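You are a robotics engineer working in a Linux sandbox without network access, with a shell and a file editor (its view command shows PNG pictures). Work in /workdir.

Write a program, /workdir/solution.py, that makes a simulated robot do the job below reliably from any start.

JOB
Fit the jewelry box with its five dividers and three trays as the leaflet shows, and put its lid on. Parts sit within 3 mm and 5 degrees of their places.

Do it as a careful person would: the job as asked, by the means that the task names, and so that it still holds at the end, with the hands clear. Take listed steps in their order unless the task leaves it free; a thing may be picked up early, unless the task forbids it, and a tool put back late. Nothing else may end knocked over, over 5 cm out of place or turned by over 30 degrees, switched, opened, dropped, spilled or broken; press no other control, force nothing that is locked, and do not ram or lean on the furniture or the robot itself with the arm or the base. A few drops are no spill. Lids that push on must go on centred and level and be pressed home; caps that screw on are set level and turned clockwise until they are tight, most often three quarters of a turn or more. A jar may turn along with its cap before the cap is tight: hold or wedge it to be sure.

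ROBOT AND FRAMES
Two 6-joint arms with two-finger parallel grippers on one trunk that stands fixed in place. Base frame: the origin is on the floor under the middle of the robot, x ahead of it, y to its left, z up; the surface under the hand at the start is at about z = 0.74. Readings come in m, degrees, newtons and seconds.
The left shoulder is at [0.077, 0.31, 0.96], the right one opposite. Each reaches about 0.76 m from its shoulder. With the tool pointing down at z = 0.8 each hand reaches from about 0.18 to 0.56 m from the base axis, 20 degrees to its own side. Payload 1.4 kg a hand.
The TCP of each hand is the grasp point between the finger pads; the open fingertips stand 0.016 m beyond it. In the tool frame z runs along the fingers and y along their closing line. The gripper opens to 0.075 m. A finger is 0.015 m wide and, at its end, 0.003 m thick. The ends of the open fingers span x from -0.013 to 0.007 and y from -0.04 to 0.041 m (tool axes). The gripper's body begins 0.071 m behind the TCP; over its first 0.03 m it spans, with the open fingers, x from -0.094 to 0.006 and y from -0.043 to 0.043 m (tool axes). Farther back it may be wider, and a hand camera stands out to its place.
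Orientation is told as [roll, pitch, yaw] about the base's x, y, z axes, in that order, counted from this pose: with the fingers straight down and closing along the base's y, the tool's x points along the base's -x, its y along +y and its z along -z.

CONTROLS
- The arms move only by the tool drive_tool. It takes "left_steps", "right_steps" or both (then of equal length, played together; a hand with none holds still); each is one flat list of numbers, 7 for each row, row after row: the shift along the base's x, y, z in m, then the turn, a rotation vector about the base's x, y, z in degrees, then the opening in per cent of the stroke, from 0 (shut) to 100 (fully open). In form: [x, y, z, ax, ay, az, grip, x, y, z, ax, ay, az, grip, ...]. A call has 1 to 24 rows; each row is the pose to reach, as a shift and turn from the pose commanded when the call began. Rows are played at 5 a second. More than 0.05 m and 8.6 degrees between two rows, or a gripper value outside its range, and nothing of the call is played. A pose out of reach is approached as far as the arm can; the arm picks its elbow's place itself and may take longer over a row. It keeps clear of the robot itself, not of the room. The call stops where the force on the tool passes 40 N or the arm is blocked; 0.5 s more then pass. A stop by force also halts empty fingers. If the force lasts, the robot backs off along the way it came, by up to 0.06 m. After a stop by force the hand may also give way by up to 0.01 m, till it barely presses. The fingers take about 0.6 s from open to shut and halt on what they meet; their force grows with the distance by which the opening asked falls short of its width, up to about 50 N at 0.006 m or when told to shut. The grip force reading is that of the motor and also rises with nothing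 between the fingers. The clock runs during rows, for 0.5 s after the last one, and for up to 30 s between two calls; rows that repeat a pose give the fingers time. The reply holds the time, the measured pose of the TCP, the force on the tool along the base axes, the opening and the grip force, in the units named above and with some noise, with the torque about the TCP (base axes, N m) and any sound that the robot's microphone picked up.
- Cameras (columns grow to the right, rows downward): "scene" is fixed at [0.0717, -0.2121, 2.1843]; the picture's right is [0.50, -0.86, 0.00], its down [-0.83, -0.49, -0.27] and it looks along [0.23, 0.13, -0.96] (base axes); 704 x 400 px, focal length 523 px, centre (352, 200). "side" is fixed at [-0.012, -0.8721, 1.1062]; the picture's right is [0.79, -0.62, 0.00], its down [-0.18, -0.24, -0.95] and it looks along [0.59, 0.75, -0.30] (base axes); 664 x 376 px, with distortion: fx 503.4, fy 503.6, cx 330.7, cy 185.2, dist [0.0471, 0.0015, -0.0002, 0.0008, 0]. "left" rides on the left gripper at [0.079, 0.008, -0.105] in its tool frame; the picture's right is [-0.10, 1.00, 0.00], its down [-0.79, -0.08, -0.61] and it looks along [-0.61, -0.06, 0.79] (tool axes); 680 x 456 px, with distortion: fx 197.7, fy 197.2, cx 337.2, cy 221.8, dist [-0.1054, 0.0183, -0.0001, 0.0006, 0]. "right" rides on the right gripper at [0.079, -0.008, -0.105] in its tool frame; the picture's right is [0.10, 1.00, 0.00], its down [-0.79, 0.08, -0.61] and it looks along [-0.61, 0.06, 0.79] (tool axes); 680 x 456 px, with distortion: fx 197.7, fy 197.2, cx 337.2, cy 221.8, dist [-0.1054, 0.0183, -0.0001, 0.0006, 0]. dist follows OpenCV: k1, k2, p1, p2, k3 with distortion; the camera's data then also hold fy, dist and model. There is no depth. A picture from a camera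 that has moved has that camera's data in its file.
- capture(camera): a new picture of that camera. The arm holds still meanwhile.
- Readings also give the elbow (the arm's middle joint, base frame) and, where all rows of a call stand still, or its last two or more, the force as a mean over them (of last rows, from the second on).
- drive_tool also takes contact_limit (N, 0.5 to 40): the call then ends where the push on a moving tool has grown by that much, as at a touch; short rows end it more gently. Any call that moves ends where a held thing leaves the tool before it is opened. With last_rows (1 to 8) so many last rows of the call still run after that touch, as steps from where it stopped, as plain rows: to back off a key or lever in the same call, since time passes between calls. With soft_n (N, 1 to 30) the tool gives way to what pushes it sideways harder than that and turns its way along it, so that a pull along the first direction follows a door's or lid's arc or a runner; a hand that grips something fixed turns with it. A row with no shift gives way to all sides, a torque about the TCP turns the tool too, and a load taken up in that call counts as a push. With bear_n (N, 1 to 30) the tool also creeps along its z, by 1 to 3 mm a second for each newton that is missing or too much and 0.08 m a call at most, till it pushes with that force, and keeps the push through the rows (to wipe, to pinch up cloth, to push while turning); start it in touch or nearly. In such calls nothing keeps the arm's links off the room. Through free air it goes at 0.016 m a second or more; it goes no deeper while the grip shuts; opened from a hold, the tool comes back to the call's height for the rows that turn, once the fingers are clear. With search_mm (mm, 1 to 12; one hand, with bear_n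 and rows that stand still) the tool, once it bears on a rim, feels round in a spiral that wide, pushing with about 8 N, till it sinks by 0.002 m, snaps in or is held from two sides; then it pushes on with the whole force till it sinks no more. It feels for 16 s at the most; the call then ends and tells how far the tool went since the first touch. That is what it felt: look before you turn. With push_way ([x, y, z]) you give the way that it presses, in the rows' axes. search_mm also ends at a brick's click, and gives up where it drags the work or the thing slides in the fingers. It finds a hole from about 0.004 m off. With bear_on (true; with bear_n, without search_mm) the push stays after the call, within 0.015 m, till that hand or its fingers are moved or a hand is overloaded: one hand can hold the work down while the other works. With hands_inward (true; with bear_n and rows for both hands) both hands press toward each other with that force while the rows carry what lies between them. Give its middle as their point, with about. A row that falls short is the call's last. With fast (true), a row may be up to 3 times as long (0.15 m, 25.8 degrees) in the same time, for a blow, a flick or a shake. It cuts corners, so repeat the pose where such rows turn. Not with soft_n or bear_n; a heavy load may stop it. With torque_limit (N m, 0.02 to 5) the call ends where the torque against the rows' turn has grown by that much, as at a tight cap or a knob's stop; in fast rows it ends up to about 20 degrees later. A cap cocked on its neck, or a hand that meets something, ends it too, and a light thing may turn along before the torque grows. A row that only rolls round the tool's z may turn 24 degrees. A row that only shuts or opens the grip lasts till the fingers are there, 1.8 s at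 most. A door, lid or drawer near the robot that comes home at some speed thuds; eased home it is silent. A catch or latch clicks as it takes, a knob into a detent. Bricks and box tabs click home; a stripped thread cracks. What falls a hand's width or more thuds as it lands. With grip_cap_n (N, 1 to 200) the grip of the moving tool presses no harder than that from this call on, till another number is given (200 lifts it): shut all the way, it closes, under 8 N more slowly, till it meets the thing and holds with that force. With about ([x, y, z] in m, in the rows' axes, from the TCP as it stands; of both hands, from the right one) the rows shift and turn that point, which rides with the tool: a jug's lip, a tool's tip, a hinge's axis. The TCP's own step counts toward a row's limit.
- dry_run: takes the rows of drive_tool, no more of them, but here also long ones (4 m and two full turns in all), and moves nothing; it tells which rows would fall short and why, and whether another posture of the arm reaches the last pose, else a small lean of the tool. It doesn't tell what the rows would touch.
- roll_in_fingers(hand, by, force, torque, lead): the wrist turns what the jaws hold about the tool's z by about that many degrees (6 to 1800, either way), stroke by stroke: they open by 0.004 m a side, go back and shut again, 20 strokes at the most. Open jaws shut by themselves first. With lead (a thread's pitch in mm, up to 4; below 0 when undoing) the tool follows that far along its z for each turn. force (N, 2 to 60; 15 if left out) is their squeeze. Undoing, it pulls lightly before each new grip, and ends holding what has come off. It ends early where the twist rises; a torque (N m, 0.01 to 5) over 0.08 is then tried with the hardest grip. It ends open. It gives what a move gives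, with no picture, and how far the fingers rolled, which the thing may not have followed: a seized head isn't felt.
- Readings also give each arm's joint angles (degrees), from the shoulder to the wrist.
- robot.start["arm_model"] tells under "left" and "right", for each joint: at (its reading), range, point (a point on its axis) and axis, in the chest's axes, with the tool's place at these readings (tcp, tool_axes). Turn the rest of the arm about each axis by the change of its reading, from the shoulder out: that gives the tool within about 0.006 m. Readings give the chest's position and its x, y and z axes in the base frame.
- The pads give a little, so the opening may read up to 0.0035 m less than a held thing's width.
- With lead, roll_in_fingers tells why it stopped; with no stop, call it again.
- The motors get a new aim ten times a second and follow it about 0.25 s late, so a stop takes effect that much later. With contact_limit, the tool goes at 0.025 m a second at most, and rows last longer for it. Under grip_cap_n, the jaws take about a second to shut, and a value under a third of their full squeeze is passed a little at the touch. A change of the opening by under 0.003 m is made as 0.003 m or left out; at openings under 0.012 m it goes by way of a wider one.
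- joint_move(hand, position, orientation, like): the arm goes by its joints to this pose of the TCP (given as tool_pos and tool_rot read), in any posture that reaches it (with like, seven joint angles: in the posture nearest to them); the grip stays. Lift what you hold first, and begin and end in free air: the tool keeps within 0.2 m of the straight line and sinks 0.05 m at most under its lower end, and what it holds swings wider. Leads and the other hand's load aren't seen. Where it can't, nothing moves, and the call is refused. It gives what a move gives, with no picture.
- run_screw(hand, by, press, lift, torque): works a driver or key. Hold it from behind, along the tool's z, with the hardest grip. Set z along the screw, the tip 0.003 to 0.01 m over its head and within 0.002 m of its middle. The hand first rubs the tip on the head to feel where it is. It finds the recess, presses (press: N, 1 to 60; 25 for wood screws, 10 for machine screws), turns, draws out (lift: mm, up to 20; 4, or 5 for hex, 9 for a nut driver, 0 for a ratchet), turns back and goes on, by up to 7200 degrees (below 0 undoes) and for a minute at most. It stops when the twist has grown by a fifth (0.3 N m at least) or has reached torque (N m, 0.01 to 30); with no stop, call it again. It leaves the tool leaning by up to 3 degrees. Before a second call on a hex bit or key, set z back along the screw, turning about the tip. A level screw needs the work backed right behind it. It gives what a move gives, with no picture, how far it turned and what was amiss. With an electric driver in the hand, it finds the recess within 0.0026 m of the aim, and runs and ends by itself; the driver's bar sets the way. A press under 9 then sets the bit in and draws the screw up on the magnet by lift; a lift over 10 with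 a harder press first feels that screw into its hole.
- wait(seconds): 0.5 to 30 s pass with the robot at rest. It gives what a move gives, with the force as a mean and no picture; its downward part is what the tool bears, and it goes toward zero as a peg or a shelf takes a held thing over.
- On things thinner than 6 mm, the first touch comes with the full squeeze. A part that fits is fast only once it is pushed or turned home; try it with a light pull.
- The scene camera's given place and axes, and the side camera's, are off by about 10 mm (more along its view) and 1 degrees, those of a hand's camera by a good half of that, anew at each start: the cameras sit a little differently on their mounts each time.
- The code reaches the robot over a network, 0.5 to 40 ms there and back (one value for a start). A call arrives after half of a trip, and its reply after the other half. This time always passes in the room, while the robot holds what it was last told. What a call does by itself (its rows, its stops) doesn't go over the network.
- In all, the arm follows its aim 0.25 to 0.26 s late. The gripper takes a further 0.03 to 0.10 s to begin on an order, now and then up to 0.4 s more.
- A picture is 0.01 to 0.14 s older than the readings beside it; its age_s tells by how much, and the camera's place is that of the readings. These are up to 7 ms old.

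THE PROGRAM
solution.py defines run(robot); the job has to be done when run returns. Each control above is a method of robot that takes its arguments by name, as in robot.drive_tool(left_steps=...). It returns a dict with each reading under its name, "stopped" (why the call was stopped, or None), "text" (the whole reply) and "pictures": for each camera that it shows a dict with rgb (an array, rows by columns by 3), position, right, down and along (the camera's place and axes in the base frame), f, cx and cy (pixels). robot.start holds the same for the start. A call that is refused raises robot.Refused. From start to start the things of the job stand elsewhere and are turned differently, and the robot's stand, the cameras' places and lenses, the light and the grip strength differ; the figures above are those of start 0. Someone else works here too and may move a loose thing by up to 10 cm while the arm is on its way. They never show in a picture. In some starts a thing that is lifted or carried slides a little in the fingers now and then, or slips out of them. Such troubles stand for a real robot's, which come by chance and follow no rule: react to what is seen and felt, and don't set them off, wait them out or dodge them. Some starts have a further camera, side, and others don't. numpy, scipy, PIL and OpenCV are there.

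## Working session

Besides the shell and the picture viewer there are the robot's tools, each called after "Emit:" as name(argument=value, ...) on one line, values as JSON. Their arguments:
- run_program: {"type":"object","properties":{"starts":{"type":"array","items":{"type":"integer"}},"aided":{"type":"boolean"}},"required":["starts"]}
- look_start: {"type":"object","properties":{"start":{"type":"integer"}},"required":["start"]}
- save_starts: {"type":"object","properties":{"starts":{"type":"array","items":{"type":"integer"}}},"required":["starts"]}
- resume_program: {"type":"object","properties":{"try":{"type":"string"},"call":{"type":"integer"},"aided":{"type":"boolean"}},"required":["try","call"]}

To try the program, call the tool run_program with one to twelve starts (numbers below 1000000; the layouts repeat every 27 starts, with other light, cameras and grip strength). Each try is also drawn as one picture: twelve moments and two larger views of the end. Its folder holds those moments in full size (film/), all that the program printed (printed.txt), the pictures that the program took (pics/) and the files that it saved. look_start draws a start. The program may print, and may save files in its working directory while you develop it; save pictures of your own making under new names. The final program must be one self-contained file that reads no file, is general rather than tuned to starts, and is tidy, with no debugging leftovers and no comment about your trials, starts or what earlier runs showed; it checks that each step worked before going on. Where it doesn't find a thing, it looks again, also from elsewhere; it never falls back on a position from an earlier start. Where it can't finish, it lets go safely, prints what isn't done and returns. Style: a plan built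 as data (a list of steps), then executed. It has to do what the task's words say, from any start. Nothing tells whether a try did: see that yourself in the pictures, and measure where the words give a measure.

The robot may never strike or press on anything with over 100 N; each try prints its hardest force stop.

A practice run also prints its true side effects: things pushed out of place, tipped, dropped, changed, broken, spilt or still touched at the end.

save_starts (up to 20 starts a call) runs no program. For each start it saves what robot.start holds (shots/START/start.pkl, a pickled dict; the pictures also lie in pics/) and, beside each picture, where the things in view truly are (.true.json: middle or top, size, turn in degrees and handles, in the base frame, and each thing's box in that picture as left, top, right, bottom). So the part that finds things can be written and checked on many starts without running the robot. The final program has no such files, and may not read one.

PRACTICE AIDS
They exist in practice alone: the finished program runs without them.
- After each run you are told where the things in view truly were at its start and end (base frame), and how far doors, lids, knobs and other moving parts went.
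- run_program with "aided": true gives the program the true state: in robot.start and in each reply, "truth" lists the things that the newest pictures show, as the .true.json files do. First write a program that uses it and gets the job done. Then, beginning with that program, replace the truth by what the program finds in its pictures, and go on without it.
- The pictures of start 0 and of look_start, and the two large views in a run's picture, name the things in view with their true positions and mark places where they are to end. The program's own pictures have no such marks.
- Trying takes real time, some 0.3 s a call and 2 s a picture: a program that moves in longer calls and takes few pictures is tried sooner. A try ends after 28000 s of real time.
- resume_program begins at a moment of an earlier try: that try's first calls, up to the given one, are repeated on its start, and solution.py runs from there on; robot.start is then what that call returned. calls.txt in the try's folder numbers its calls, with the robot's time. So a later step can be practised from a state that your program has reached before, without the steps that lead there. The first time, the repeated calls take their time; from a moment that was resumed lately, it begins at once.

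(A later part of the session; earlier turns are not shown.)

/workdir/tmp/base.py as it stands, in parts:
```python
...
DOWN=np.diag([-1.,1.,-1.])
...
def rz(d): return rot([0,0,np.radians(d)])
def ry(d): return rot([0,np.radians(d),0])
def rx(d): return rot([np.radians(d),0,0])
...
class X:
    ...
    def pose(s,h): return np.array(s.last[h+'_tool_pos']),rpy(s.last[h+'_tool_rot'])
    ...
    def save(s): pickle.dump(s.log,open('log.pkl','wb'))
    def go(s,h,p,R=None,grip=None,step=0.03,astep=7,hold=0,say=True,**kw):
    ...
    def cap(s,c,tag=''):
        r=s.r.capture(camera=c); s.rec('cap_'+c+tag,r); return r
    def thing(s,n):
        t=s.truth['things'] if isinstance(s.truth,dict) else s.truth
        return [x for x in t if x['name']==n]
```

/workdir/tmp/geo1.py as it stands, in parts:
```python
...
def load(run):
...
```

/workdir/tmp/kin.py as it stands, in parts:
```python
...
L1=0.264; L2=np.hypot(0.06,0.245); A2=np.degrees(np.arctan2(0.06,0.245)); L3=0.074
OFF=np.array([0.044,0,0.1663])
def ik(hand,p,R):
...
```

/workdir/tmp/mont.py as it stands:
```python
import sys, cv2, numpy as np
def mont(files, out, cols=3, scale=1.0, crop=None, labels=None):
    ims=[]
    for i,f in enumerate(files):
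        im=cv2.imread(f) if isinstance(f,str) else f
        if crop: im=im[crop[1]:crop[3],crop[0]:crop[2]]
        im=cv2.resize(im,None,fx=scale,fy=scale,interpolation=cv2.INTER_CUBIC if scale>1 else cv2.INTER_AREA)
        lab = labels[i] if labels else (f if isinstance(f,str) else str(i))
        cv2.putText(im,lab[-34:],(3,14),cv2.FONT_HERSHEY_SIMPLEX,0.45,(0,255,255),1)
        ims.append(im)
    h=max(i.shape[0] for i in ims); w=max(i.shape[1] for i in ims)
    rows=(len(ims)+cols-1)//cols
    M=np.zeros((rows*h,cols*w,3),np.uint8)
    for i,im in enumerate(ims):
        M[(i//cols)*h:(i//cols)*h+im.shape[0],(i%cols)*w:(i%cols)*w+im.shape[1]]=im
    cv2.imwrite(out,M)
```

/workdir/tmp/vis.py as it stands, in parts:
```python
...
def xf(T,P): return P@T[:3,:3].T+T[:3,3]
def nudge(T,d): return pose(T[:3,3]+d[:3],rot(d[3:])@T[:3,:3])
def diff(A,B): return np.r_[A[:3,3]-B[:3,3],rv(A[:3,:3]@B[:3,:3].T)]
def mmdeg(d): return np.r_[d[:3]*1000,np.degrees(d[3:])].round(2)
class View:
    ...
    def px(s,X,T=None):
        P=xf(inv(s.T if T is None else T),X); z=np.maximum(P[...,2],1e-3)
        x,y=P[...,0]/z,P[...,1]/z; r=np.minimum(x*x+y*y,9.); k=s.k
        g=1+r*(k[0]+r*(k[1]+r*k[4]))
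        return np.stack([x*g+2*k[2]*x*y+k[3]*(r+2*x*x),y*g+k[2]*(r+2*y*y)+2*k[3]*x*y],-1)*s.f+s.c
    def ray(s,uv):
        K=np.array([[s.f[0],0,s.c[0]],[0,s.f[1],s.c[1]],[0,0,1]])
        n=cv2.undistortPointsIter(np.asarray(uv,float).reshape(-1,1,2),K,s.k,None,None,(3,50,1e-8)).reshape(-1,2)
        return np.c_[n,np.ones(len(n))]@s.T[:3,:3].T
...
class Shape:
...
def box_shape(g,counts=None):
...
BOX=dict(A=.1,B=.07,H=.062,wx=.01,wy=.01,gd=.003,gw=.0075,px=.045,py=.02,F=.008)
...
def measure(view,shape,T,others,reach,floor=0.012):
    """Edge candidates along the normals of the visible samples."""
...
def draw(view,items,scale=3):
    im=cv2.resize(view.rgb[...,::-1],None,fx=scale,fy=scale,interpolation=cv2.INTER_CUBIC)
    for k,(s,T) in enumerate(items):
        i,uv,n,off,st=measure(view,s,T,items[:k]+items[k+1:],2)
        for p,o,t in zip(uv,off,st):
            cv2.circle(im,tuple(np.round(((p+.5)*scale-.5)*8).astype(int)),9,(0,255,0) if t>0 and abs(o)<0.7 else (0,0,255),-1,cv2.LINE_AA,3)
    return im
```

View /workdir/tmp/a.png

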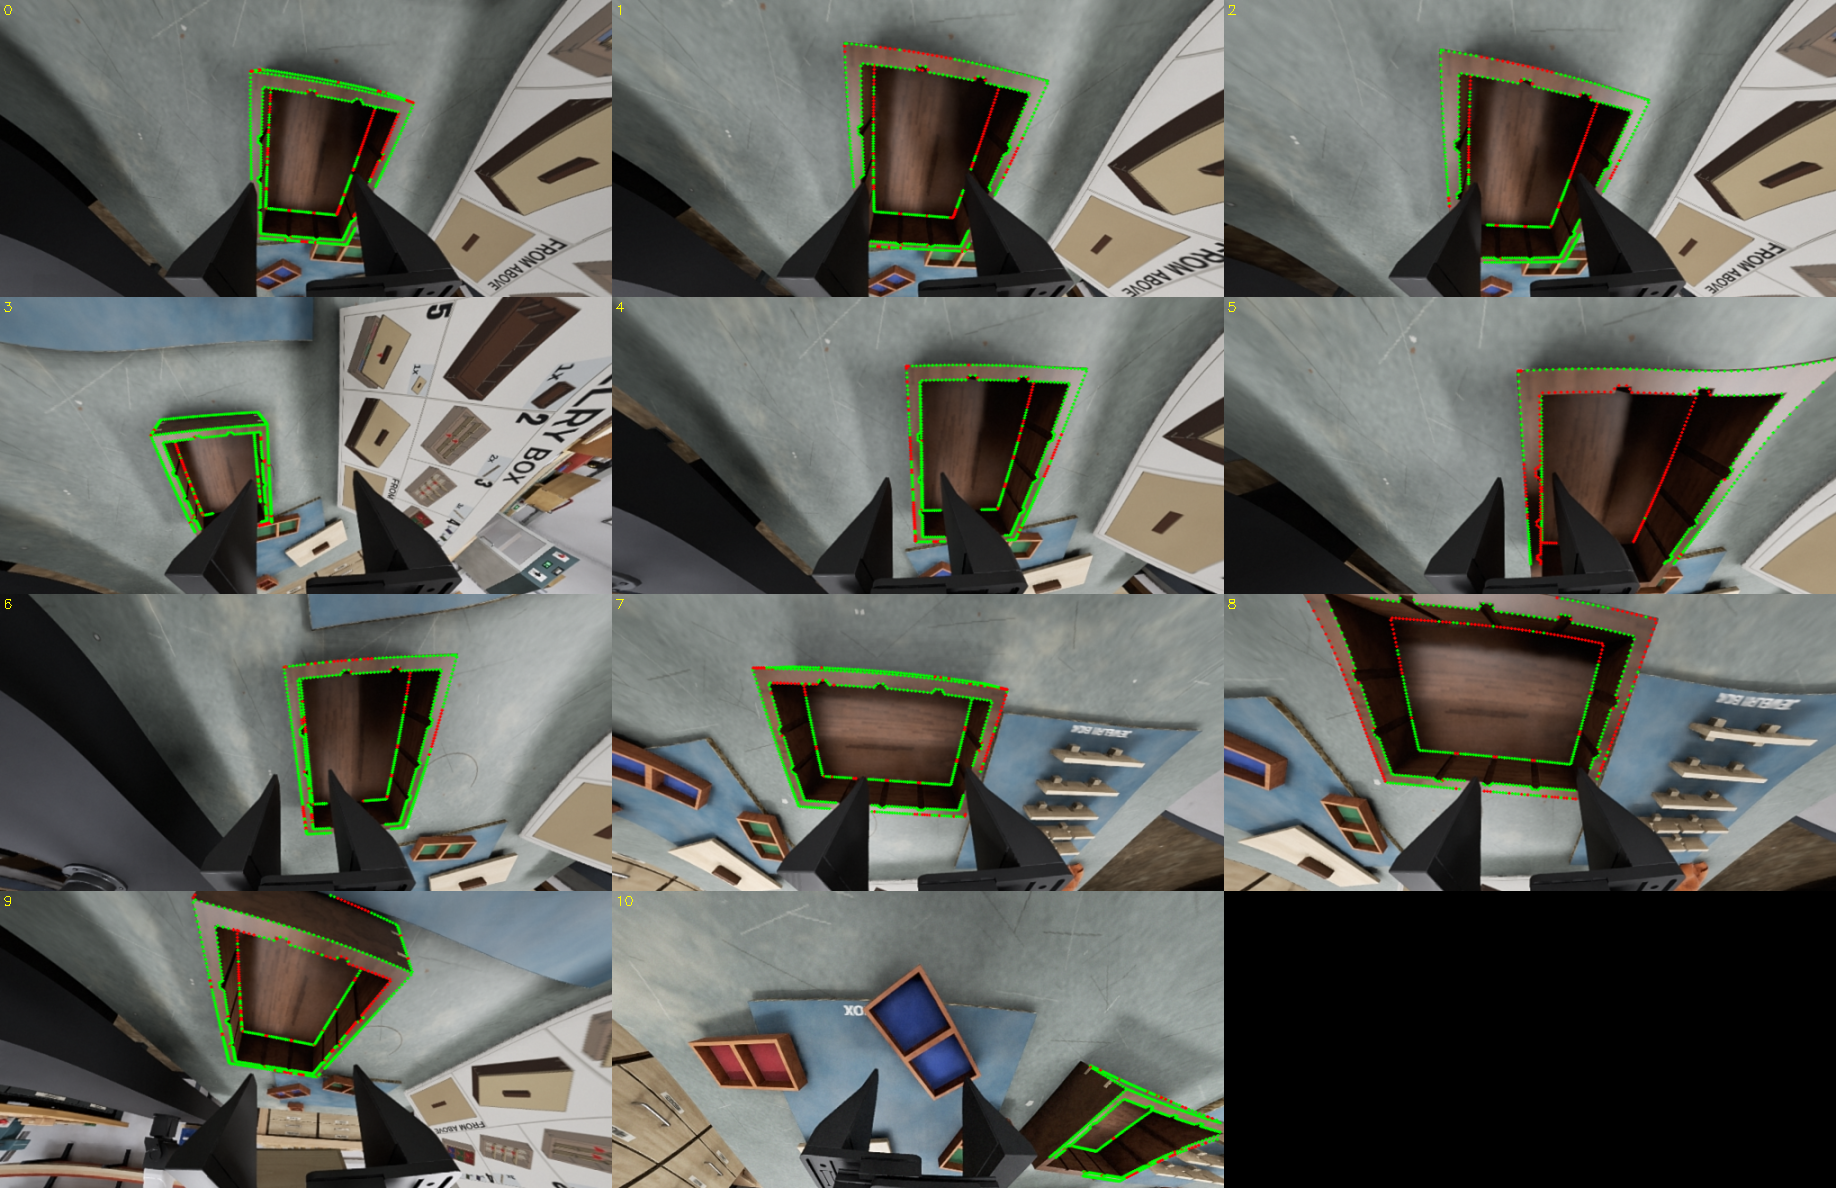

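```bash
cd /workdir; cat > tmp/geo2.py <<'EOF'
import sys,pickle; sys.path.insert(0,'tmp')
from vis import *
from mont import mont
from scipy.optimize import least_squares
def refine(V,make,g,keys,lens=False,rounds=(4,3,2,2,2),drop=()):
    """V: [(view,[poses])], make(g,counts)->[shapes]"""
    g=dict(g); L=np.zeros(6); base=[(v.f.copy(),v.c.copy(),v.k.copy()) for v,_ in V]
    def setlens(L):
        for (v,_),(f,c,k) in zip(V,base): v.f=f*(1+L[[0,5]]); v.c=c+L[1:3]*100; v.k=k+np.r_[L[3:5],0,0,0]
    for reach in rounds:
        sh=make(g,None); counts=[s.counts for s in sh]; obs=[]
        for v,Ts in V:
            it=list(zip(sh,Ts)); o=[]
            for k,(s,T) in enumerate(it):
                i,uv,n,off,st=measure(v,s,T,it[:k]+it[k+1:],reach); m=(st>0)&~np.isin(s.G[i],drop)
                o.append((i[m],n[m],(uv+off[:,None]*n)[m],np.sqrt(np.minimum(st[m]/0.04,1))))
            obs.append(o)
        nk=len(keys); cache={}
        def res(x):
            key=tuple(x[:nk])
            if key not in cache: cache[key]=make({**g,**{k:g[k]+d for k,d in zip(keys,x)}},counts)
            sh=cache[key]; setlens(L+x[nk:nk+6]*lens); r=[]
            for j,((v,Ts),o) in enumerate(zip(V,obs)):
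                T=nudge(v.T,x[nk+6+6*j:nk+12+6*j])
                for s,S,(i,n,q,w) in zip(sh,Ts,o): r.append(w*((q-v.px(xf(S,s.P[i]),T))*n).sum(1))
            return np.concatenate(r+[x*1e-2])
        s=least_squares(res,np.zeros(nk+6+6*len(V)),loss='cauchy',f_scale=0.15*reach,x_scale=1e-3,diff_step=None,max_nfev=8)
        x=s.x
        for k,d in zip(keys,x): g[k]+=d
        L=L+x[nk:nk+6]*lens; setlens(L)
        for j,(v,_) in enumerate(V): v.T=nudge(v.T,x[nk+6+6*j:nk+12+6*j])
    print({k:round(g[k]*1000,2) for k in keys},'lens',L,'med',np.median(abs(s.fun)).round(3))
    return g
if __name__=='__main__':
    V=[(v,[T]) for v,T in pickle.load(open('tmp/boxviews.pkl','rb'))][:-1]; del V[5]
    mk=lambda g,c:[box_shape(g,c and c[0])]
    g=refine(V,mk,BOX,['wx','wy','gd','gw','px','py','F','B','H'])
    g=refine(V,mk,g,['wx','wy','gd','gw','px','py','F','B','H'],True)
    g=refine(V,mk,g,['wx','wy','gd','gw','px','py','F','B','H'],True)
    for v,T in V: print(mmdeg(diff(v.T,v.told)))
EOF
time python3 tmp/geo2.py
```

```text
{'wx': np.float64(10.58), 'wy': np.float64(10.62), 'gd': np.float64(3.0), 'gw': np.float64(7.27), 'px': np.float64(45.15), 'py': np.float64(20.58), 'F': np.float64(8.67), 'B': np.float64(70.0), 'H': np.float64(62.31)} lens [0. 0. 0. 0. 0. 0.] med 0.164
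{'wx': np.float64(10.69), 'wy': np.float64(10.55), 'gd': np.float64(2.99), 'gw': np.float64(7.3), 'px': np.float64(45.08), 'py': np.float64(20.54), 'F': np.float64(8.73), 'B': np.float64(69.84), 'H': np.float64(62.11)} lens [-0.0017 -0.0146 -0.0143 -0.0003  0.0011 -0.0009] med 0.153
{'wx': np.float64(10.69), 'wy': np.float64(10.55), 'gd': np.float64(2.99), 'gw': np.float64(7.29), 'px': np.float64(45.08), 'py': np.float64(20.54), 'F': np.float64(8.71), 'B': np.float64(69.84), 'H': np.float64(62.1)} lens [ 0.0001 -0.0002  0.0003 -0.      0.     -0.    ] med 0.154
[-1.3   0.21 -8.46  1.89  2.01  2.44]
[-0.6   2.15 -7.4   1.76  1.76  2.43]
[ 5.46 -4.84  1.8   0.65  0.75  2.15]
[ 1.46 -3.   -9.85  1.06  2.62  2.2 ]
[-0.8   0.54 -5.82  2.08  1.59  2.55]
[-3.93 -7.88 -6.    2.26  1.36  3.91]
[  8.24 -10.47  -4.6    0.88   1.47   3.59]
[  9.02 -10.33  -4.79   0.64   1.52   3.69]
[-2.44 -2.89 -0.95  1.54  3.4   2.02]
real	0m14.770s
user	0m25.429s
sys	0m0.152s
```

```bash
cd /workdir; cat >> tmp/kin.py <<'EOF'
def fk(hand,q):
    s=1 if hand=='left' else -1
    A=rz(-s*q[0]); p=np.array([0.06,0.3*s,0.96])+A@[0.02,0,0]
    B=A@ry(q[1]); p=p+B@[0,0,L1]
    B=B@ry(q[2]); p=p+B@[-0.06,0,0.245]
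    B=B@ry(q[3]); p=p+B@[0,0,L3]
    R=B@rx(-s*(q[4]-90))@rz(-s*q[5])
    return p+R@OFF,R
EOF
python3 - <<'EOF'
import sys; sys.path.insert(0,'/workdir/tmp')
from kin import *
for h in('left','right'):
    q=np.array([20,40,70,60,80,-50.]); print(ik(h,*fk(h,q)))
EOF
(cat tmp/base.py; sed -n '/^L1=/,/^if __name__/p' tmp/kin.py | head -n -1; sed -n '/^def fk/,$p' tmp/kin.py) > tmp/base2.py
cat tmp/base2.py > solution.py; cat >> solution.py <<'EOF'
def run(robot):
    x=X(robot)
    b=x.thing('jewelry box')[0]; c=np.array(b['centre']); c[2]=0
    for h,s in (('left',1),('right',-1)):
        x.go(h,[0.25,0.45*s,1.0],DOWN,say=False)
    x.cap('scene')
    for h,s in (('left',1),('right',-1)):
        x.go(h,[0.27,0.3*s,0.86],rz(-60*s)@ry(20)@DOWN,say=False)
        for g in (100,70,40,12):
            x.go(h,x.cmd[h][0],grip=g,hold=2,say=False); x.cap(h,'_fing')
        x.go(h,[0.35,0.2*s,0.9],rz(-30*s)@DOWN,grip=100,say=False)
        for yaw,t,dx,dy,z in [(-30,10,0,0,0.9),(-60,5,0,-0.02,0.86),(-90,5,-0.03,0,0.85),(-90,10,-0.05,-0.03,0.835),(-110,0,-0.06,0.0,0.86),(-45,15,0,0,0.835),(0,20,0.0,0.02,0.84),(15,10,-0.03,0.05,0.85),(0,0,-0.1,0.1,0.9),(-40,0,-0.1,0.1,0.83)]:
            p=c+[dx,dy*s,z]; R=rz(yaw*s)@ry(-t)@DOWN
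            for k in range(40):
                q,m=ik(h,p,R)
                if m>0.006 and q[3]<82: break
                v=p-[0.06,0.3*s,0]; v[2]=0; p=p-0.005*v/np.linalg.norm(v)
            x.go(h,p,R,hold=1,say=False); x.cap(h,'_box')
        x.go(h,[0.40,0.08*s,0.86],rz(-90*s)@DOWN,say=False)
        q0=ik(h,*x.cmd[h])[0]
        for d in [0.3*k for k in range(9)]+[2.4-0.3*k for k in range(1,13)]+[0,0,0]:
            p,R=fk(h,q0+d*np.array([1,-1,1,1,1,1])); x.go(h,p,R,say=False)
            if h=='left': print('%.1f'%d,((ik(h,*x.pose(h))[0]-q0)*[1,-1,1,1,1,1]).round(2),x.last[h+'_force'])
            if d in(2.4,-1.2) or abs(d+1.2)<1e-6: x.cap(h,'_box')
        x.go(h,[0.25,0.45*s,1.0],DOWN,say=False)
    x.save()
EOF
```

```text
(array([ 20.,  40.,  70.,  60.,  80., -50.]), np.float64(0.0609003248800411))
(array([ 20.,  40.,  70.,  60.,  80., -50.]), np.float64(0.0609003248800411))
```

Emit:
run_program(starts=[3,6], aided=true)

```text
start 3: the program ran to its end; ended at 106 s after 119 calls; force stops 0; side effects: none; picture: runs/006_start3/film.png
truly, at the start (base frame, m): jewelry box middle [0.455, 0.001, 0.771], turned -109.0 degrees; long divider middle [0.54, 0.309, 0.763], turned -92.0 degrees; long divider middle [0.588, 0.307, 0.763], turned -92.0 degrees; short divider middle [0.396, 0.313, 0.763], turned -92.0 degrees; short divider middle [0.444, 0.311, 0.763], turned -92.0 degrees; short divider middle [0.492, 0.31, 0.763], turned -92.0 degrees; red-lined tray middle [0.333, -0.467, 0.756], turned -180.0 degrees; green-lined tray middle [0.355, -0.231, 0.758], turned 130.0 degrees; blue-lined tray middle [0.413, -0.346, 0.758], turned -85.0 degrees; jewelry box lid middle [0.597, -0.353, 0.766], turned 11.0 degrees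; tray board middle [0.495, -0.34, 0.744], turned -85.0 degrees; divider board middle [0.516, 0.309, 0.749], turned -92.0 degrees
truly, at the end (base frame, m): jewelry box middle [0.455, 0.001, 0.771], turned -109.0 degrees; long divider middle [0.54, 0.309, 0.763], turned -92.0 degrees; long divider middle [0.588, 0.307, 0.763], turned -92.0 degrees; short divider middle [0.396, 0.313, 0.763], turned -92.0 degrees; short divider middle [0.444, 0.311, 0.763], turned -92.0 degrees; short divider middle [0.492, 0.31, 0.763], turned -92.0 degrees; red-lined tray middle [0.333, -0.467, 0.756], turned -180.0 degrees; green-lined tray middle [0.355, -0.231, 0.758], turned 130.0 degrees; blue-lined tray middle [0.413, -0.346, 0.758], turned -85.0 degrees; jewelry box lid middle [0.597, -0.353, 0.766], turned 11.0 degrees; tray board middle [0.495, -0.34, 0.744], turned -85.0 degrees; divider board middle [0.516, 0.309, 0.749], turned -92.0 degrees
0.0 [ 0.14  0.02 -0.07 -0.26  0.53  0.63] [-2.1, 1.4, -0.3]
0.3 [ 0.28  0.17  0.35 -0.3   0.48  0.58] [2.2, -1.3, 0.2]
0.6 [ 0.56  0.35  0.7  -0.06  0.53  0.56] [1.9, -1.7, 0.4]
0.9 [0.7  0.64 0.82 0.39 0.56 0.6 ] [0.8, -1.4, -0.1]
1.2 [1.19 1.05 1.38 0.51 0.74 0.7 ] [0.8, -0.1, -0.7]
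1.5 [1.29 1.36 1.51 0.97 0.76 1.  ] [1.0, 0.0, 0.5]
1.8 [1.7  1.68 1.99 1.13 1.29 1.22] [2.7, -1.5, -1.0]
2.1 [1.86 1.85 2.05 1.52 1.31 1.59] [2.1, -1.4, -0.3]
2.4 [2.37 2.04 2.29 1.9  1.98 1.81] [1.9, -1.8, -0.8]
2.1 [2.3  1.96 2.23 2.02 1.99 1.85] [-0.3, 0.4, -0.6]
1.8 [1.89 1.88 1.92 1.91 1.89 1.83] [-1.8, 0.8, 0.1]
1.5 [1.55 1.72 1.58 1.81 1.86 1.88] [-2.0, 0.4, -0.1]
1.2 [1.3  1.27 0.98 1.83 1.72 1.53] [-0.6, 1.1, -0.2]
0.9 [1.02 0.92 0.83 1.3  1.33 1.43] [0.5, -0.4, 0.5]
0.6 [0.69 0.46 0.16 1.31 1.11 0.9 ] [-1.8, 1.0, -0.1]
0.3 [0.46 0.53 0.47 0.54 0.76 0.86] [-1.0, 1.5, 1.4]
0.0 [0.12 0.17 0.09 0.44 0.61 0.43] [-2.6, 0.9, -0.9]
-0.3 [-0.24 -0.01 -0.12  0.08  0.28 -0.04] [-2.1, 1.3, -0.5]
-0.6 [-0.38 -0.57 -0.72 -0.    0.12 -0.08] [-2.2, 1.1, 0.2]
-0.9 [-0.67 -0.51 -0.64 -0.49 -0.15 -0.47] [-3.0, 1.3, -0.3]
-1.2 [-1.03 -0.94 -1.01 -1.   -0.57 -0.62] [-2.3, 0.6, -0.8]
0.0 [-0.16 -0.16  0.09 -0.7  -0.42 -0.66] [2.1, -1.5, -1.5]
0.0 [-0.03 -0.2   0.02 -0.6  -0.34 -0.32] [1.5, -1.0, -0.1]
0.0 [-0.03 -0.2   0.02 -0.6  -0.34 -0.32] [1.1, 0.5, -1.4]

start 6: the program ran to its end; ended at 109 s after 119 calls; force stops 0; side effects: none; picture: runs/006_start6/film.png
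truly, at the start (base frame, m): jewelry box middle [0.488, -0.006, 0.771], turned -121.0 degrees; long divider middle [0.552, 0.321, 0.763], turned -89.0 degrees; long divider middle [0.6, 0.322, 0.763], turned -89.0 degrees; short divider middle [0.408, 0.318, 0.763], turned -89.0 degrees; short divider middle [0.456, 0.319, 0.763], turned -89.0 degrees; short divider middle [0.504, 0.32, 0.763], turned -89.0 degrees; red-lined tray middle [0.444, -0.518, 0.749], turned -90.0 degrees; green-lined tray middle [0.325, -0.179, 0.754], turned 95.0 degrees; blue-lined tray middle [0.394, -0.328, 0.758], turned 74.0 degrees; jewelry box lid middle [0.691, -0.357, 0.765], turned -161.0 degrees; divider board middle [0.528, 0.32, 0.749], turned -89.0 degrees; tray board middle [0.522, -0.314, 0.744], turned -90.0 degrees
truly, at the end (base frame, m): jewelry box middle [0.488, -0.006, 0.771], turned -121.0 degrees; long divider middle [0.552, 0.321, 0.763], turned -89.0 degrees; long divider middle [0.6, 0.322, 0.763], turned -89.0 degrees; short divider middle [0.408, 0.318, 0.763], turned -89.0 degrees; short divider middle [0.456, 0.319, 0.763], turned -89.0 degrees; short divider middle [0.504, 0.32, 0.763], turned -89.0 degrees; red-lined tray middle [0.444, -0.518, 0.749], turned -90.0 degrees; green-lined tray middle [0.325, -0.179, 0.754], turned 95.0 degrees; blue-lined tray middle [0.394, -0.328, 0.758], turned 74.0 degrees; jewelry box lid middle [0.691, -0.357, 0.765], turned -161.0 degrees; tray board middle [0.522, -0.314, 0.744], turned -90.0 degrees; divider board middle [0.528, 0.32, 0.749], turned -89.0 degrees
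0.0 [ 0.1  -0.24  0.01 -0.28  0.28  0.6 ] [2.0, -1.4, -1.0]
0.3 [ 0.22 -0.22  0.03  0.22  0.27  0.62] [1.2, -0.2, -1.3]
0.6 [0.67 0.11 0.23 0.48 0.42 0.67] [2.9, -2.0, -0.2]
0.9 [0.85 0.82 1.17 0.38 0.44 0.65] [2.8, -1.6, 0.0]
1.2 [1.23 1.18 1.59 0.41 0.88 0.63] [2.0, -1.8, 0.0]
1.5 [1.34 1.17 1.47 1.15 1.02 0.76] [3.3, -1.4, 0.0]
1.8 [1.7  1.66 1.95 1.35 1.38 1.22] [2.3, -1.0, -0.2]
2.1 [1.92 1.99 2.17 1.58 1.53 1.45] [2.2, -0.7, -0.8]
2.4 [2.25 2.14 2.41 1.75 1.96 1.89] [2.7, -2.1, -0.8]
2.1 [2.27 2.05 2.08 1.85 1.95 1.91] [-0.7, 1.4, 0.6]
1.8 [1.99 1.67 1.45 1.82 1.92 1.91] [-2.0, 1.8, -0.6]
1.5 [1.66 1.66 1.41 1.78 1.85 1.88] [-0.2, 0.1, 0.0]
1.2 [1.35 1.29 0.99 1.77 1.77 1.78] [-2.0, 1.1, 0.6]
0.9 [0.91 1.13 1.02 1.1  1.38 1.22] [1.7, -0.8, 0.7]
0.6 [0.8  0.53 0.2  1.13 1.29 1.11] [-1.8, 1.6, 0.5]
0.3 [0.4  0.44 0.27 0.86 0.86 0.71] [-3.1, 1.2, 0.1]
0.0 [0.04 0.32 0.14 0.43 0.31 0.34] [-1.2, -0.1, 0.3]
-0.3 [-0.05 -0.23 -0.62  0.35  0.28  0.15] [-1.7, 1.1, 0.3]
-0.6 [-0.5  -0.49 -0.75  0.21 -0.22  0.1 ] [0.5, 0.5, 1.0]
-0.9 [-0.64 -0.54 -0.64 -0.58 -0.23 -0.23] [-1.4, 1.4, -0.1]
-1.2 [-1.13 -1.15 -1.52 -0.52 -0.83 -0.62] [-1.5, 1.8, -0.6]
0.0 [-0.09 -0.16 -0.09 -0.29 -0.46 -0.59] [2.1, -1.1, -0.5]
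0.0 [-0.08 -0.13 -0.01 -0.28 -0.38 -0.58] [2.1, -1.3, -0.6]
0.0 [-0.09 -0.09  0.03 -0.29 -0.38 -0.59] [1.8, -1.9, -0.2]
```

```bash
cd /workdir
python3 - <<'EOF'
import sys; sys.path.insert(0,'tmp')
from geo1 import *
D=load('006_start3'); n=list(D); print(n)
ims=[]
for k in (1,2,4):
    im=D[n[k]][0]['rgb'][...,::-1].astype(np.float32)/255; im=(im**0.6*255).astype(np.uint8); print(D[n[k]][1]['left_gripper_width'])
    ims.append(im)
im=cv2.resize(ims[0][180:456,160:540],None,fx=4,fy=4,interpolation=cv2.INTER_CUBIC)
for x in range(160,540,20): cv2.line(im,((x-160)*4+2,0),((x-160)*4+2,12),(0,0,255)); cv2.putText(im,str(x),((x-160)*4-10,24),0,0.4,(0,0,255))
for y in range(180,456,20): cv2.line(im,(0,(y-180)*4+2),(12,(y-180)*4+2),(0,0,255)); cv2.putText(im,str(y),(14,(y-180)*4+6),0,0.4,(0,0,255))
cv2.imwrite('tmp/a.png',im)
mont(ims[1:],'tmp/b.png',2,2,(160,180,540,456))
EOF
```

```text
['003_scene', '006_left', '008_left', '011_left', '013_left', '017_left', '019_left', '021_left', '023_left', '026_left', '028_left', '030_left', '033_left', '035_left', '037_left', '050_left', '065_left', '073_right', '075_right', '078_right', '080_right', '084_right', '086_right', '088_right', '090_right', '093_right', '095_right', '097_right', '100_right', '102_right', '104_right', '117_right', '132_right']
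0.075
0.053
0.01
```

View /workdir/tmp/a.png

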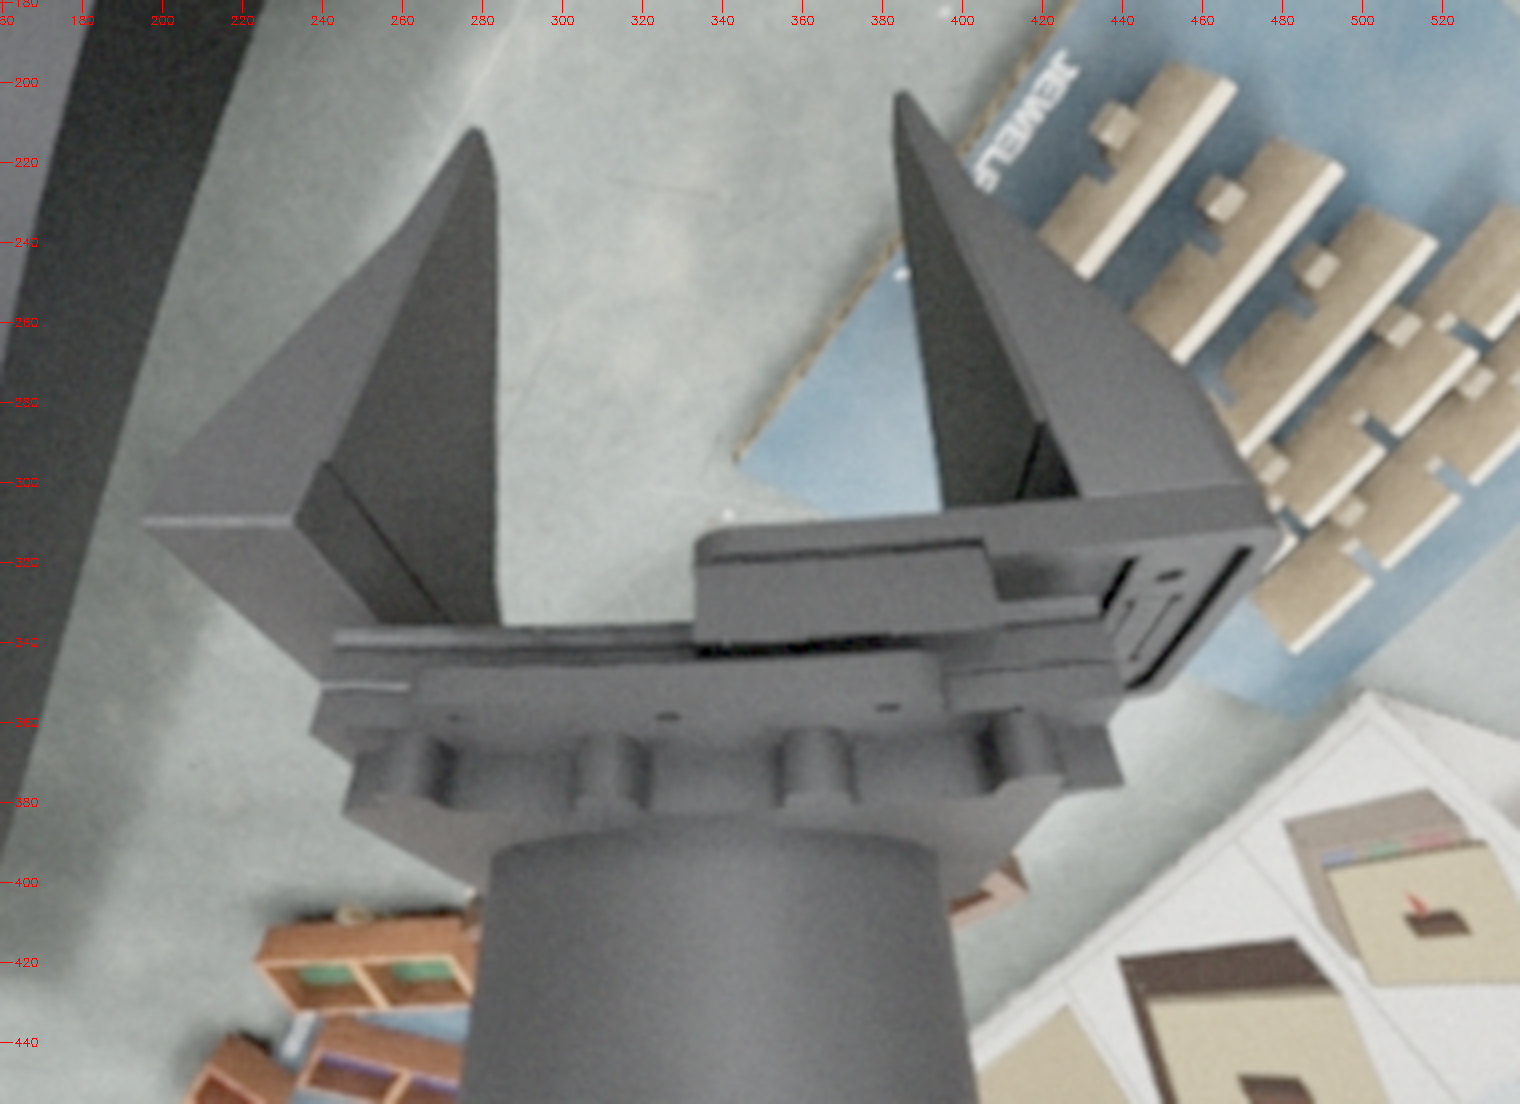

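View /workdir/tmp/b.png

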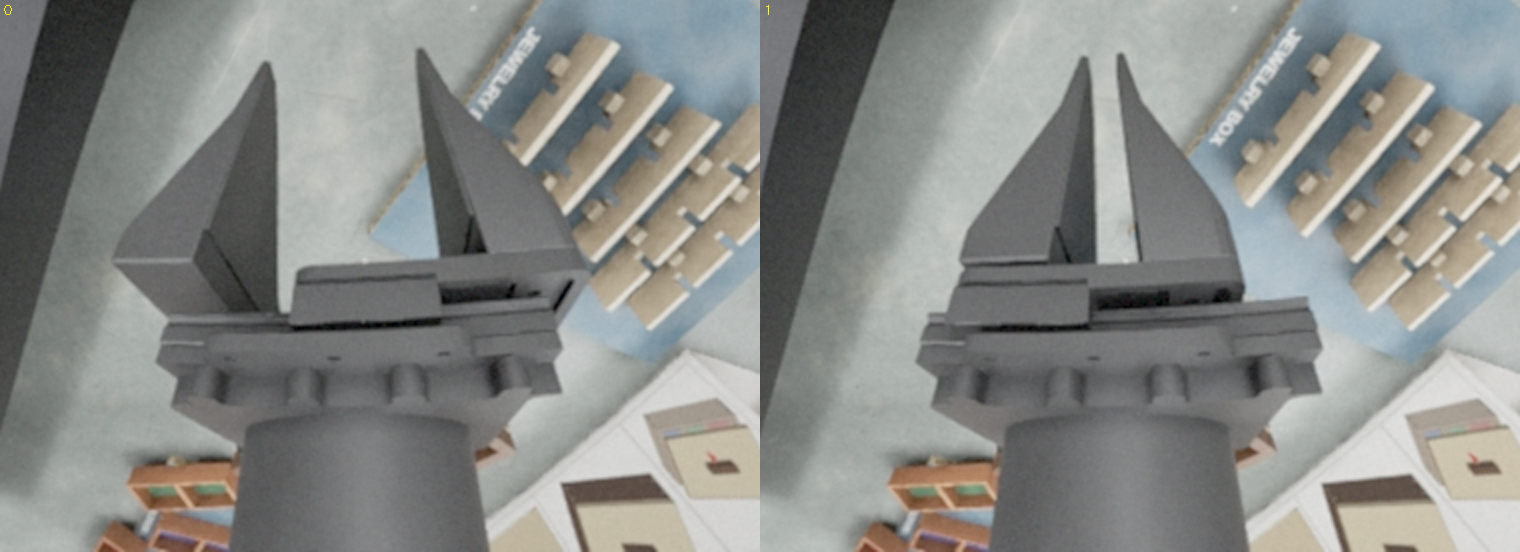

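```bash
cd /workdir; cat > tmp/fing.py <<'EOF'
import sys; sys.path.insert(0,'tmp')
from geo1 import *
from scipy.sparse import lil_matrix
def nominal(hand):
    s=1 if hand=='left' else -1
    z=np.array([-0.6089,-0.0594*s,0.7910]); x=np.array([-0.0975*s,0.9952,0.0]); z/=np.linalg.norm(z); x-=z*(x@z); x/=np.linalg.norm(x)
    return pose([0.0794,0.0079*s,-0.1047],np.c_[x,np.cross(z,x),z])
def tool_view(pic,hand):
    v=View(pic); v.c=v.c-0.5; v.told=nominal(hand); v.T=v.told.copy(); return v
if __name__=='__main__':
    D=load('006_start3'); v=tool_view(D['006_left'][0],'left')
    W=[.075,.053,.010]
    obs=[[(278,211),(257,239),(201,298),(195,310),(385,202),(402,227),(460,276),(470,301)],
         [(294,211),(278,235),(221,297),(217,311),(370,204),(385,227),(438,280),(447,304)],
         [(322.5,208),(314,232),(263,295),(260,311),(340,206.5),(349,230),(392,287),(399,307)]]
    sg=np.array([-1]*4+[1]*4)
    def res(x):
        T=nudge(v.told,x[:6]); P=x[6:].reshape(8,3); r=[]
        for w,o in zip(W,obs): r.append((v.px(P+np.outer(sg,[0,w/2,0]),T)-o).ravel())
        return np.concatenate(r+[x[:3]/0.005,x[3:6]/0.005,(P[0]-[0.003,-0.001,0.016])/0.0005,(P[4]-[0.003,0.001,0.016])/0.0005])
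    s=least_squares(res,np.r_[np.zeros(6),np.tile([0,0,-0.02],8)])
    print(mmdeg(s.x[:6])); print(s.x[6:].reshape(8,3)*1000, abs(s.fun).max())
    v.T=nudge(v.told,s.x[:6])
    for uv,y in [((281,215),-.0375),((283,226),-.0375),((284,330),-.0375),((233,310),-.0375),((240,295),-.0375),((383,206),.0375),((383,216),.0375),((395,305),.0375),((430,303),.0375),((420,285),.0375)]:
        d=v.ray([uv])[0]; print(uv,(v.T[:3,3]+d*(y-v.T[1,3])/d[1])*1000)
EOF
python3 tmp/fing.py
```

```text
[ 1.01  3.29  2.78 -0.26  0.02  0.13]
[[  3.0025  -1.1057  15.9566]
 [ 11.2014  -2.4821 -20.644 ]
 [  3.032  -25.4005 -53.0176]
 [  2.3423 -25.0748 -59.8347]
 [  2.9874   1.0728  16.0156]
 [  1.5931   6.4566  -9.55  ]
 [  0.1462  24.0751 -48.8893]
 [ -4.5348  25.7718 -58.2023]] 2.5241068618241798
(281, 215) [  0.3637 -37.5     15.3107]
(283, 226) [ -7.674  -37.5     12.2843]
(284, 330) [-51.6745 -37.5    -45.4391]
(233, 310) [ 10.6247 -37.5    -63.9516]
(240, 295) [  9.8844 -37.5    -56.5863]
(383, 206) [-1.3566 37.5    18.1955]
(383, 216) [-9.211  37.5    16.4969]
(395, 305) [-43.3929  37.5    -35.9977]
(430, 303) [ 14.2863  37.5    -67.1225]
(420, 285) [ 11.1959  37.5    -57.5281]
```

```bash
cd /workdir; cat > tmp/fing2.py <<'EOF'
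import sys; sys.path.insert(0,'tmp')
from fing import *
import json
# polylines: (side, vertices mm, sign of 'outward' y or vector)
LINES=[(-1,[(3,-1.6,15.8),(3,-4,3),(3,-7,-12),(3,-16,-33),(3,-25,-52),(3,-25.5,-60)],(0,-1,0)),
       (1,[(3,1.6,15.8),(3,4,3),(2,6.5,-9.5),(1,15,-29),(0,24,-48),(-4,25.8,-58)],(0,1,0)),
       (-1,[(0,0,15.8),(-4,0,14.8),(-8.5,0,12),(-20,0,-3),(-35,0,-23),(-48,0,-41)],(-1,0,1)),
       (1,[(0,0,15.8),(-4,0,14.8),(-8.5,0,12),(-20,0,-3),(-32,0,-19),(-42,0,-33)],(-1,0,1)),
       (-1,[(3,-1.3,16),(3,-0.3,16.2)],(0.3,0,1)),(1,[(3,1.3,16),(3,0.3,16.2)],(0.3,0,1))]
V0=np.concatenate([np.array(l[1],float) for l in LINES])/1000
def samples():
    rows=[];k=0
    for side,vs,out in LINES:
        vs=np.array(vs,float)
        for j in range(len(vs)-1):
            n=max(1,int(np.linalg.norm(vs[j+1]-vs[j])/2.5))
            for t in (np.arange(n)+.5)/n: rows.append((k+j,t,side,*out))
        k+=len(vs)
    return np.array(rows)
S=samples(); J=S[:,0].astype(int)
def pts(V,w,hand):
    m=np.array([1,1 if hand=='left' else -1,1])
    return (V[J]*(1-S[:,1:2])+V[J+1]*S[:,1:2]+np.outer(S[:,2],[0,w/2,0]))*m,(V[J+1]-V[J])*m,S[:,3:6]*m
def shape(V,w,hand):
    s=Shape(); s.P,D,s.I=pts(V,w,hand); s.D=D/np.linalg.norm(D,axis=1)[:,None]; s.K=np.ones(len(D),int); s.G=np.array(['f']*len(D)); s.lo=np.ones((1,3))*9; s.hi=s.lo+1; return s
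def coarse(v,s):
    g=np.log(cv2.GaussianBlur(v.img.max(2),(0,0),1.3)+0.05); gx,gy=cv2.Sobel(g,cv2.CV_32F,1,0)/8,cv2.Sobel(g,cv2.CV_32F,0,1)/8
    uv=v.px(s.P); t=v.px(s.P+1e-4*s.D)-uv; n=np.c_[-t[:,1],t[:,0]]/np.linalg.norm(t,axis=1)[:,None]; n*=np.sign(((v.px(s.P+1e-4*s.I)-uv)*n).sum(1))[:,None]
    a=np.arange(-.015,.0151,.0015); G=np.stack(np.meshgrid(a,a,a),-1).reshape(-1,3)
    q=np.round(v.px(s.P[None]-G[:,None])).astype(int)
    sc=np.clip(gx[q[...,1],q[...,0]]*n[:,0]+gy[q[...,1],q[...,0]]*n[:,1],-.12,.12).mean(1)
    v.T=nudge(v.told,np.r_[G[sc.argmax()],0,0,0]); return sc.max()
if __name__=='__main__':
    cams=[]
    for run in('006_start3','006_start6'):
        D=load(run); names=list(D)
        for hand,ks in(('left',names[1:5]),('right',names[17:21])):
            cams.append((hand,[(tool_view(D[k][0],hand),D[k][1][hand+'_gripper_width']) for k in ks]))
    for i in range(27):
        s=pickle.load(open(f'shots/{i}/start.pkl','rb'))
        if i in(3,6): continue
        for hand in('left','right'): cams.append((hand,[(tool_view(s['pictures'][hand],hand),0.075)]))
    V=V0.copy(); I=np.eye(4)
    for rnd,reach in enumerate((5,4,3,3,2,2,2,2)):
        use=cams[:4] if rnd<4 else cams
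        for c,(hand,vs) in enumerate(use):
            if rnd==0 or (rnd==4 and c>3):
                v,w=vs[0]; s=shape(V,w,hand); coarse(v,s); fit(v,[(s,I)],[.005]*3+[.002]*3,(4,3,2))
                for u,_ in vs: u.T=v.T
        obs=[]
        for c,(hand,vs) in enumerate(use):
            for v,w in vs:
                i,uv,n,off,st=measure(v,shape(V,w,hand),I,[],reach); m=st>0
                obs.append((c,v,w,hand,i[m],n[m],(uv+off[:,None]*n)[m],np.sqrt(np.minimum(st[m]/0.05,1))*(1 if c<4 else .5)))
        nv=V.size
        def res(x):
            U=V+x[:nv].reshape(-1,3); r=[]; Ts=[nudge(vs[0][0].T,x[nv+6*c:nv+6*c+6]) for c,(h,vs) in enumerate(use)]
            for c,v,w,hand,i,n,q,wt in obs: e=((q-v.px(pts(U,w,hand)[0][i],Ts[c]))*n).sum(1)/(0.15*reach); r.append(wt*np.sign(e)*np.sqrt(np.log1p(e*e)))
            for T,(h,vs) in zip(Ts,use): r.append(diff(T,vs[0][0].told)/([.004]*3+[.006]*3))
            r.append((U-V0).ravel()/0.004); r.append(U[12:24,1]/0.0003)
            return np.concatenate(r)
        sp=lil_matrix((len(res(np.zeros(nv+6*len(use)))),nv+6*len(use)),dtype=int); k=0
        for c,v,w,hand,i,*_ in obs:
            for r,j in enumerate(J[i]): sp[k+r,3*j:3*j+6]=1
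            sp[k:k+len(i),nv+6*c:nv+6*c+6]=1; k+=len(i)
        for c in range(len(use)): sp[k:k+6,nv+6*c:nv+6*c+6]=1; k+=6
        for j in range(nv): sp[k+j,j]=1
        for j in range(12): sp[k+nv+j,3*(12+j)+1]=1
        s=least_squares(res,np.zeros(nv+6*len(use)),jac_sparsity=sp,x_scale=1e-3,max_nfev=12,tr_options=dict(atol=1e-9,btol=1e-9,maxiter=2000))
        V=V+s.x[:nv].reshape(-1,3)
        for c,(h,vs) in enumerate(use):
            T=nudge(vs[0][0].T,s.x[nv+6*c:nv+6*c+6])
            for v,_ in vs: v.T=T
        print(rnd,np.median(abs(s.fun))*.15*reach)
    print((V*1000).round(1).tolist())
    d=np.array([mmdeg(diff(vs[0][0].T,vs[0][0].told)) for h,vs in cams]); print(d[:8]); print(d.mean(0),d.std(0),abs(d).max(0))
    pickle.dump(V,open('tmp/fingV.pkl','wb'))
    mont([draw(v,[(shape(V,w,h),I)],3)[540:1050,540:1500] for h,vs in cams[:2] for v,w in vs[::3]],'tmp/a.png',2,0.8)
EOF
time python3 tmp/fing2.py
```

```text
0 0.10645888176386381
1 0.09413278176667494
2 0.08483153524323911
3 0.08872921248264609
4 0.05282897548209215
5 0.052303235782545476
6 0.050914311693812435
7 0.050977225380974794
[[5.2, -1.9, 15.9], [5.6, -3.0, 12.1], [5.8, -7.4, -13.0], [6.0, -15.3, -32.7], [6.0, -24.8, -55.3], [5.7, -25.1, -60.3], [5.1, 1.9, 16.1], [5.6, 3.1, 12.2], [5.6, 7.6, -13.1], [5.8, 16.0, -33.3], [5.5, 23.5, -50.7], [3.6, 25.2, -59.6], [-0.1, -0.2, 14.3], [-4.3, -0.1, 14.1], [-6.1, -0.2, 13.7], [-18.3, -0.2, 0.3], [-32.5, -1.1, -15.9], [-45.3, -1.7, -32.2], [0.3, 0.2, 14.4], [-3.9, 0.2, 14.5], [-6.5, 0.2, 13.7], [-18.0, 0.2, 0.4], [-29.9, 1.0, -13.2], [-38.8, 1.5, -24.6], [4.9, -1.0, 14.6], [4.9, -0.0, 14.8], [3.9, 1.4, 16.4], [3.9, 0.4, 16.6]]
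[[ 3.89  3.85 -0.59 -0.16  0.16  0.01]
 [ 3.8  -7.66  3.56 -0.16 -0.08 -0.25]
 [-8.18 -3.05 -1.08  0.75 -0.44  0.71]
 [-2.41 -4.31 -1.16  0.38  0.1  -0.37]
 [-6.78 -0.28  4.8   0.23  0.06 -0.03]
 [ 5.15 -5.54 -9.85  0.18 -0.08  0.02]
 [ 4.03 -1.98 -6.82  0.47 -0.03 -0.13]
 [ 3.55  5.99 -8.1   0.02  0.1  -0.18]]
[-1.2331 -0.4096 -0.6774 -0.0007 -0.0233 -0.0013] [4.8029 3.5774 5.3593 0.3033 0.2712 0.2066] [12.05  8.34 10.8   0.79  0.77  0.71]
real	0m20.449s
user	0m18.673s
sys	0m1.851s
```

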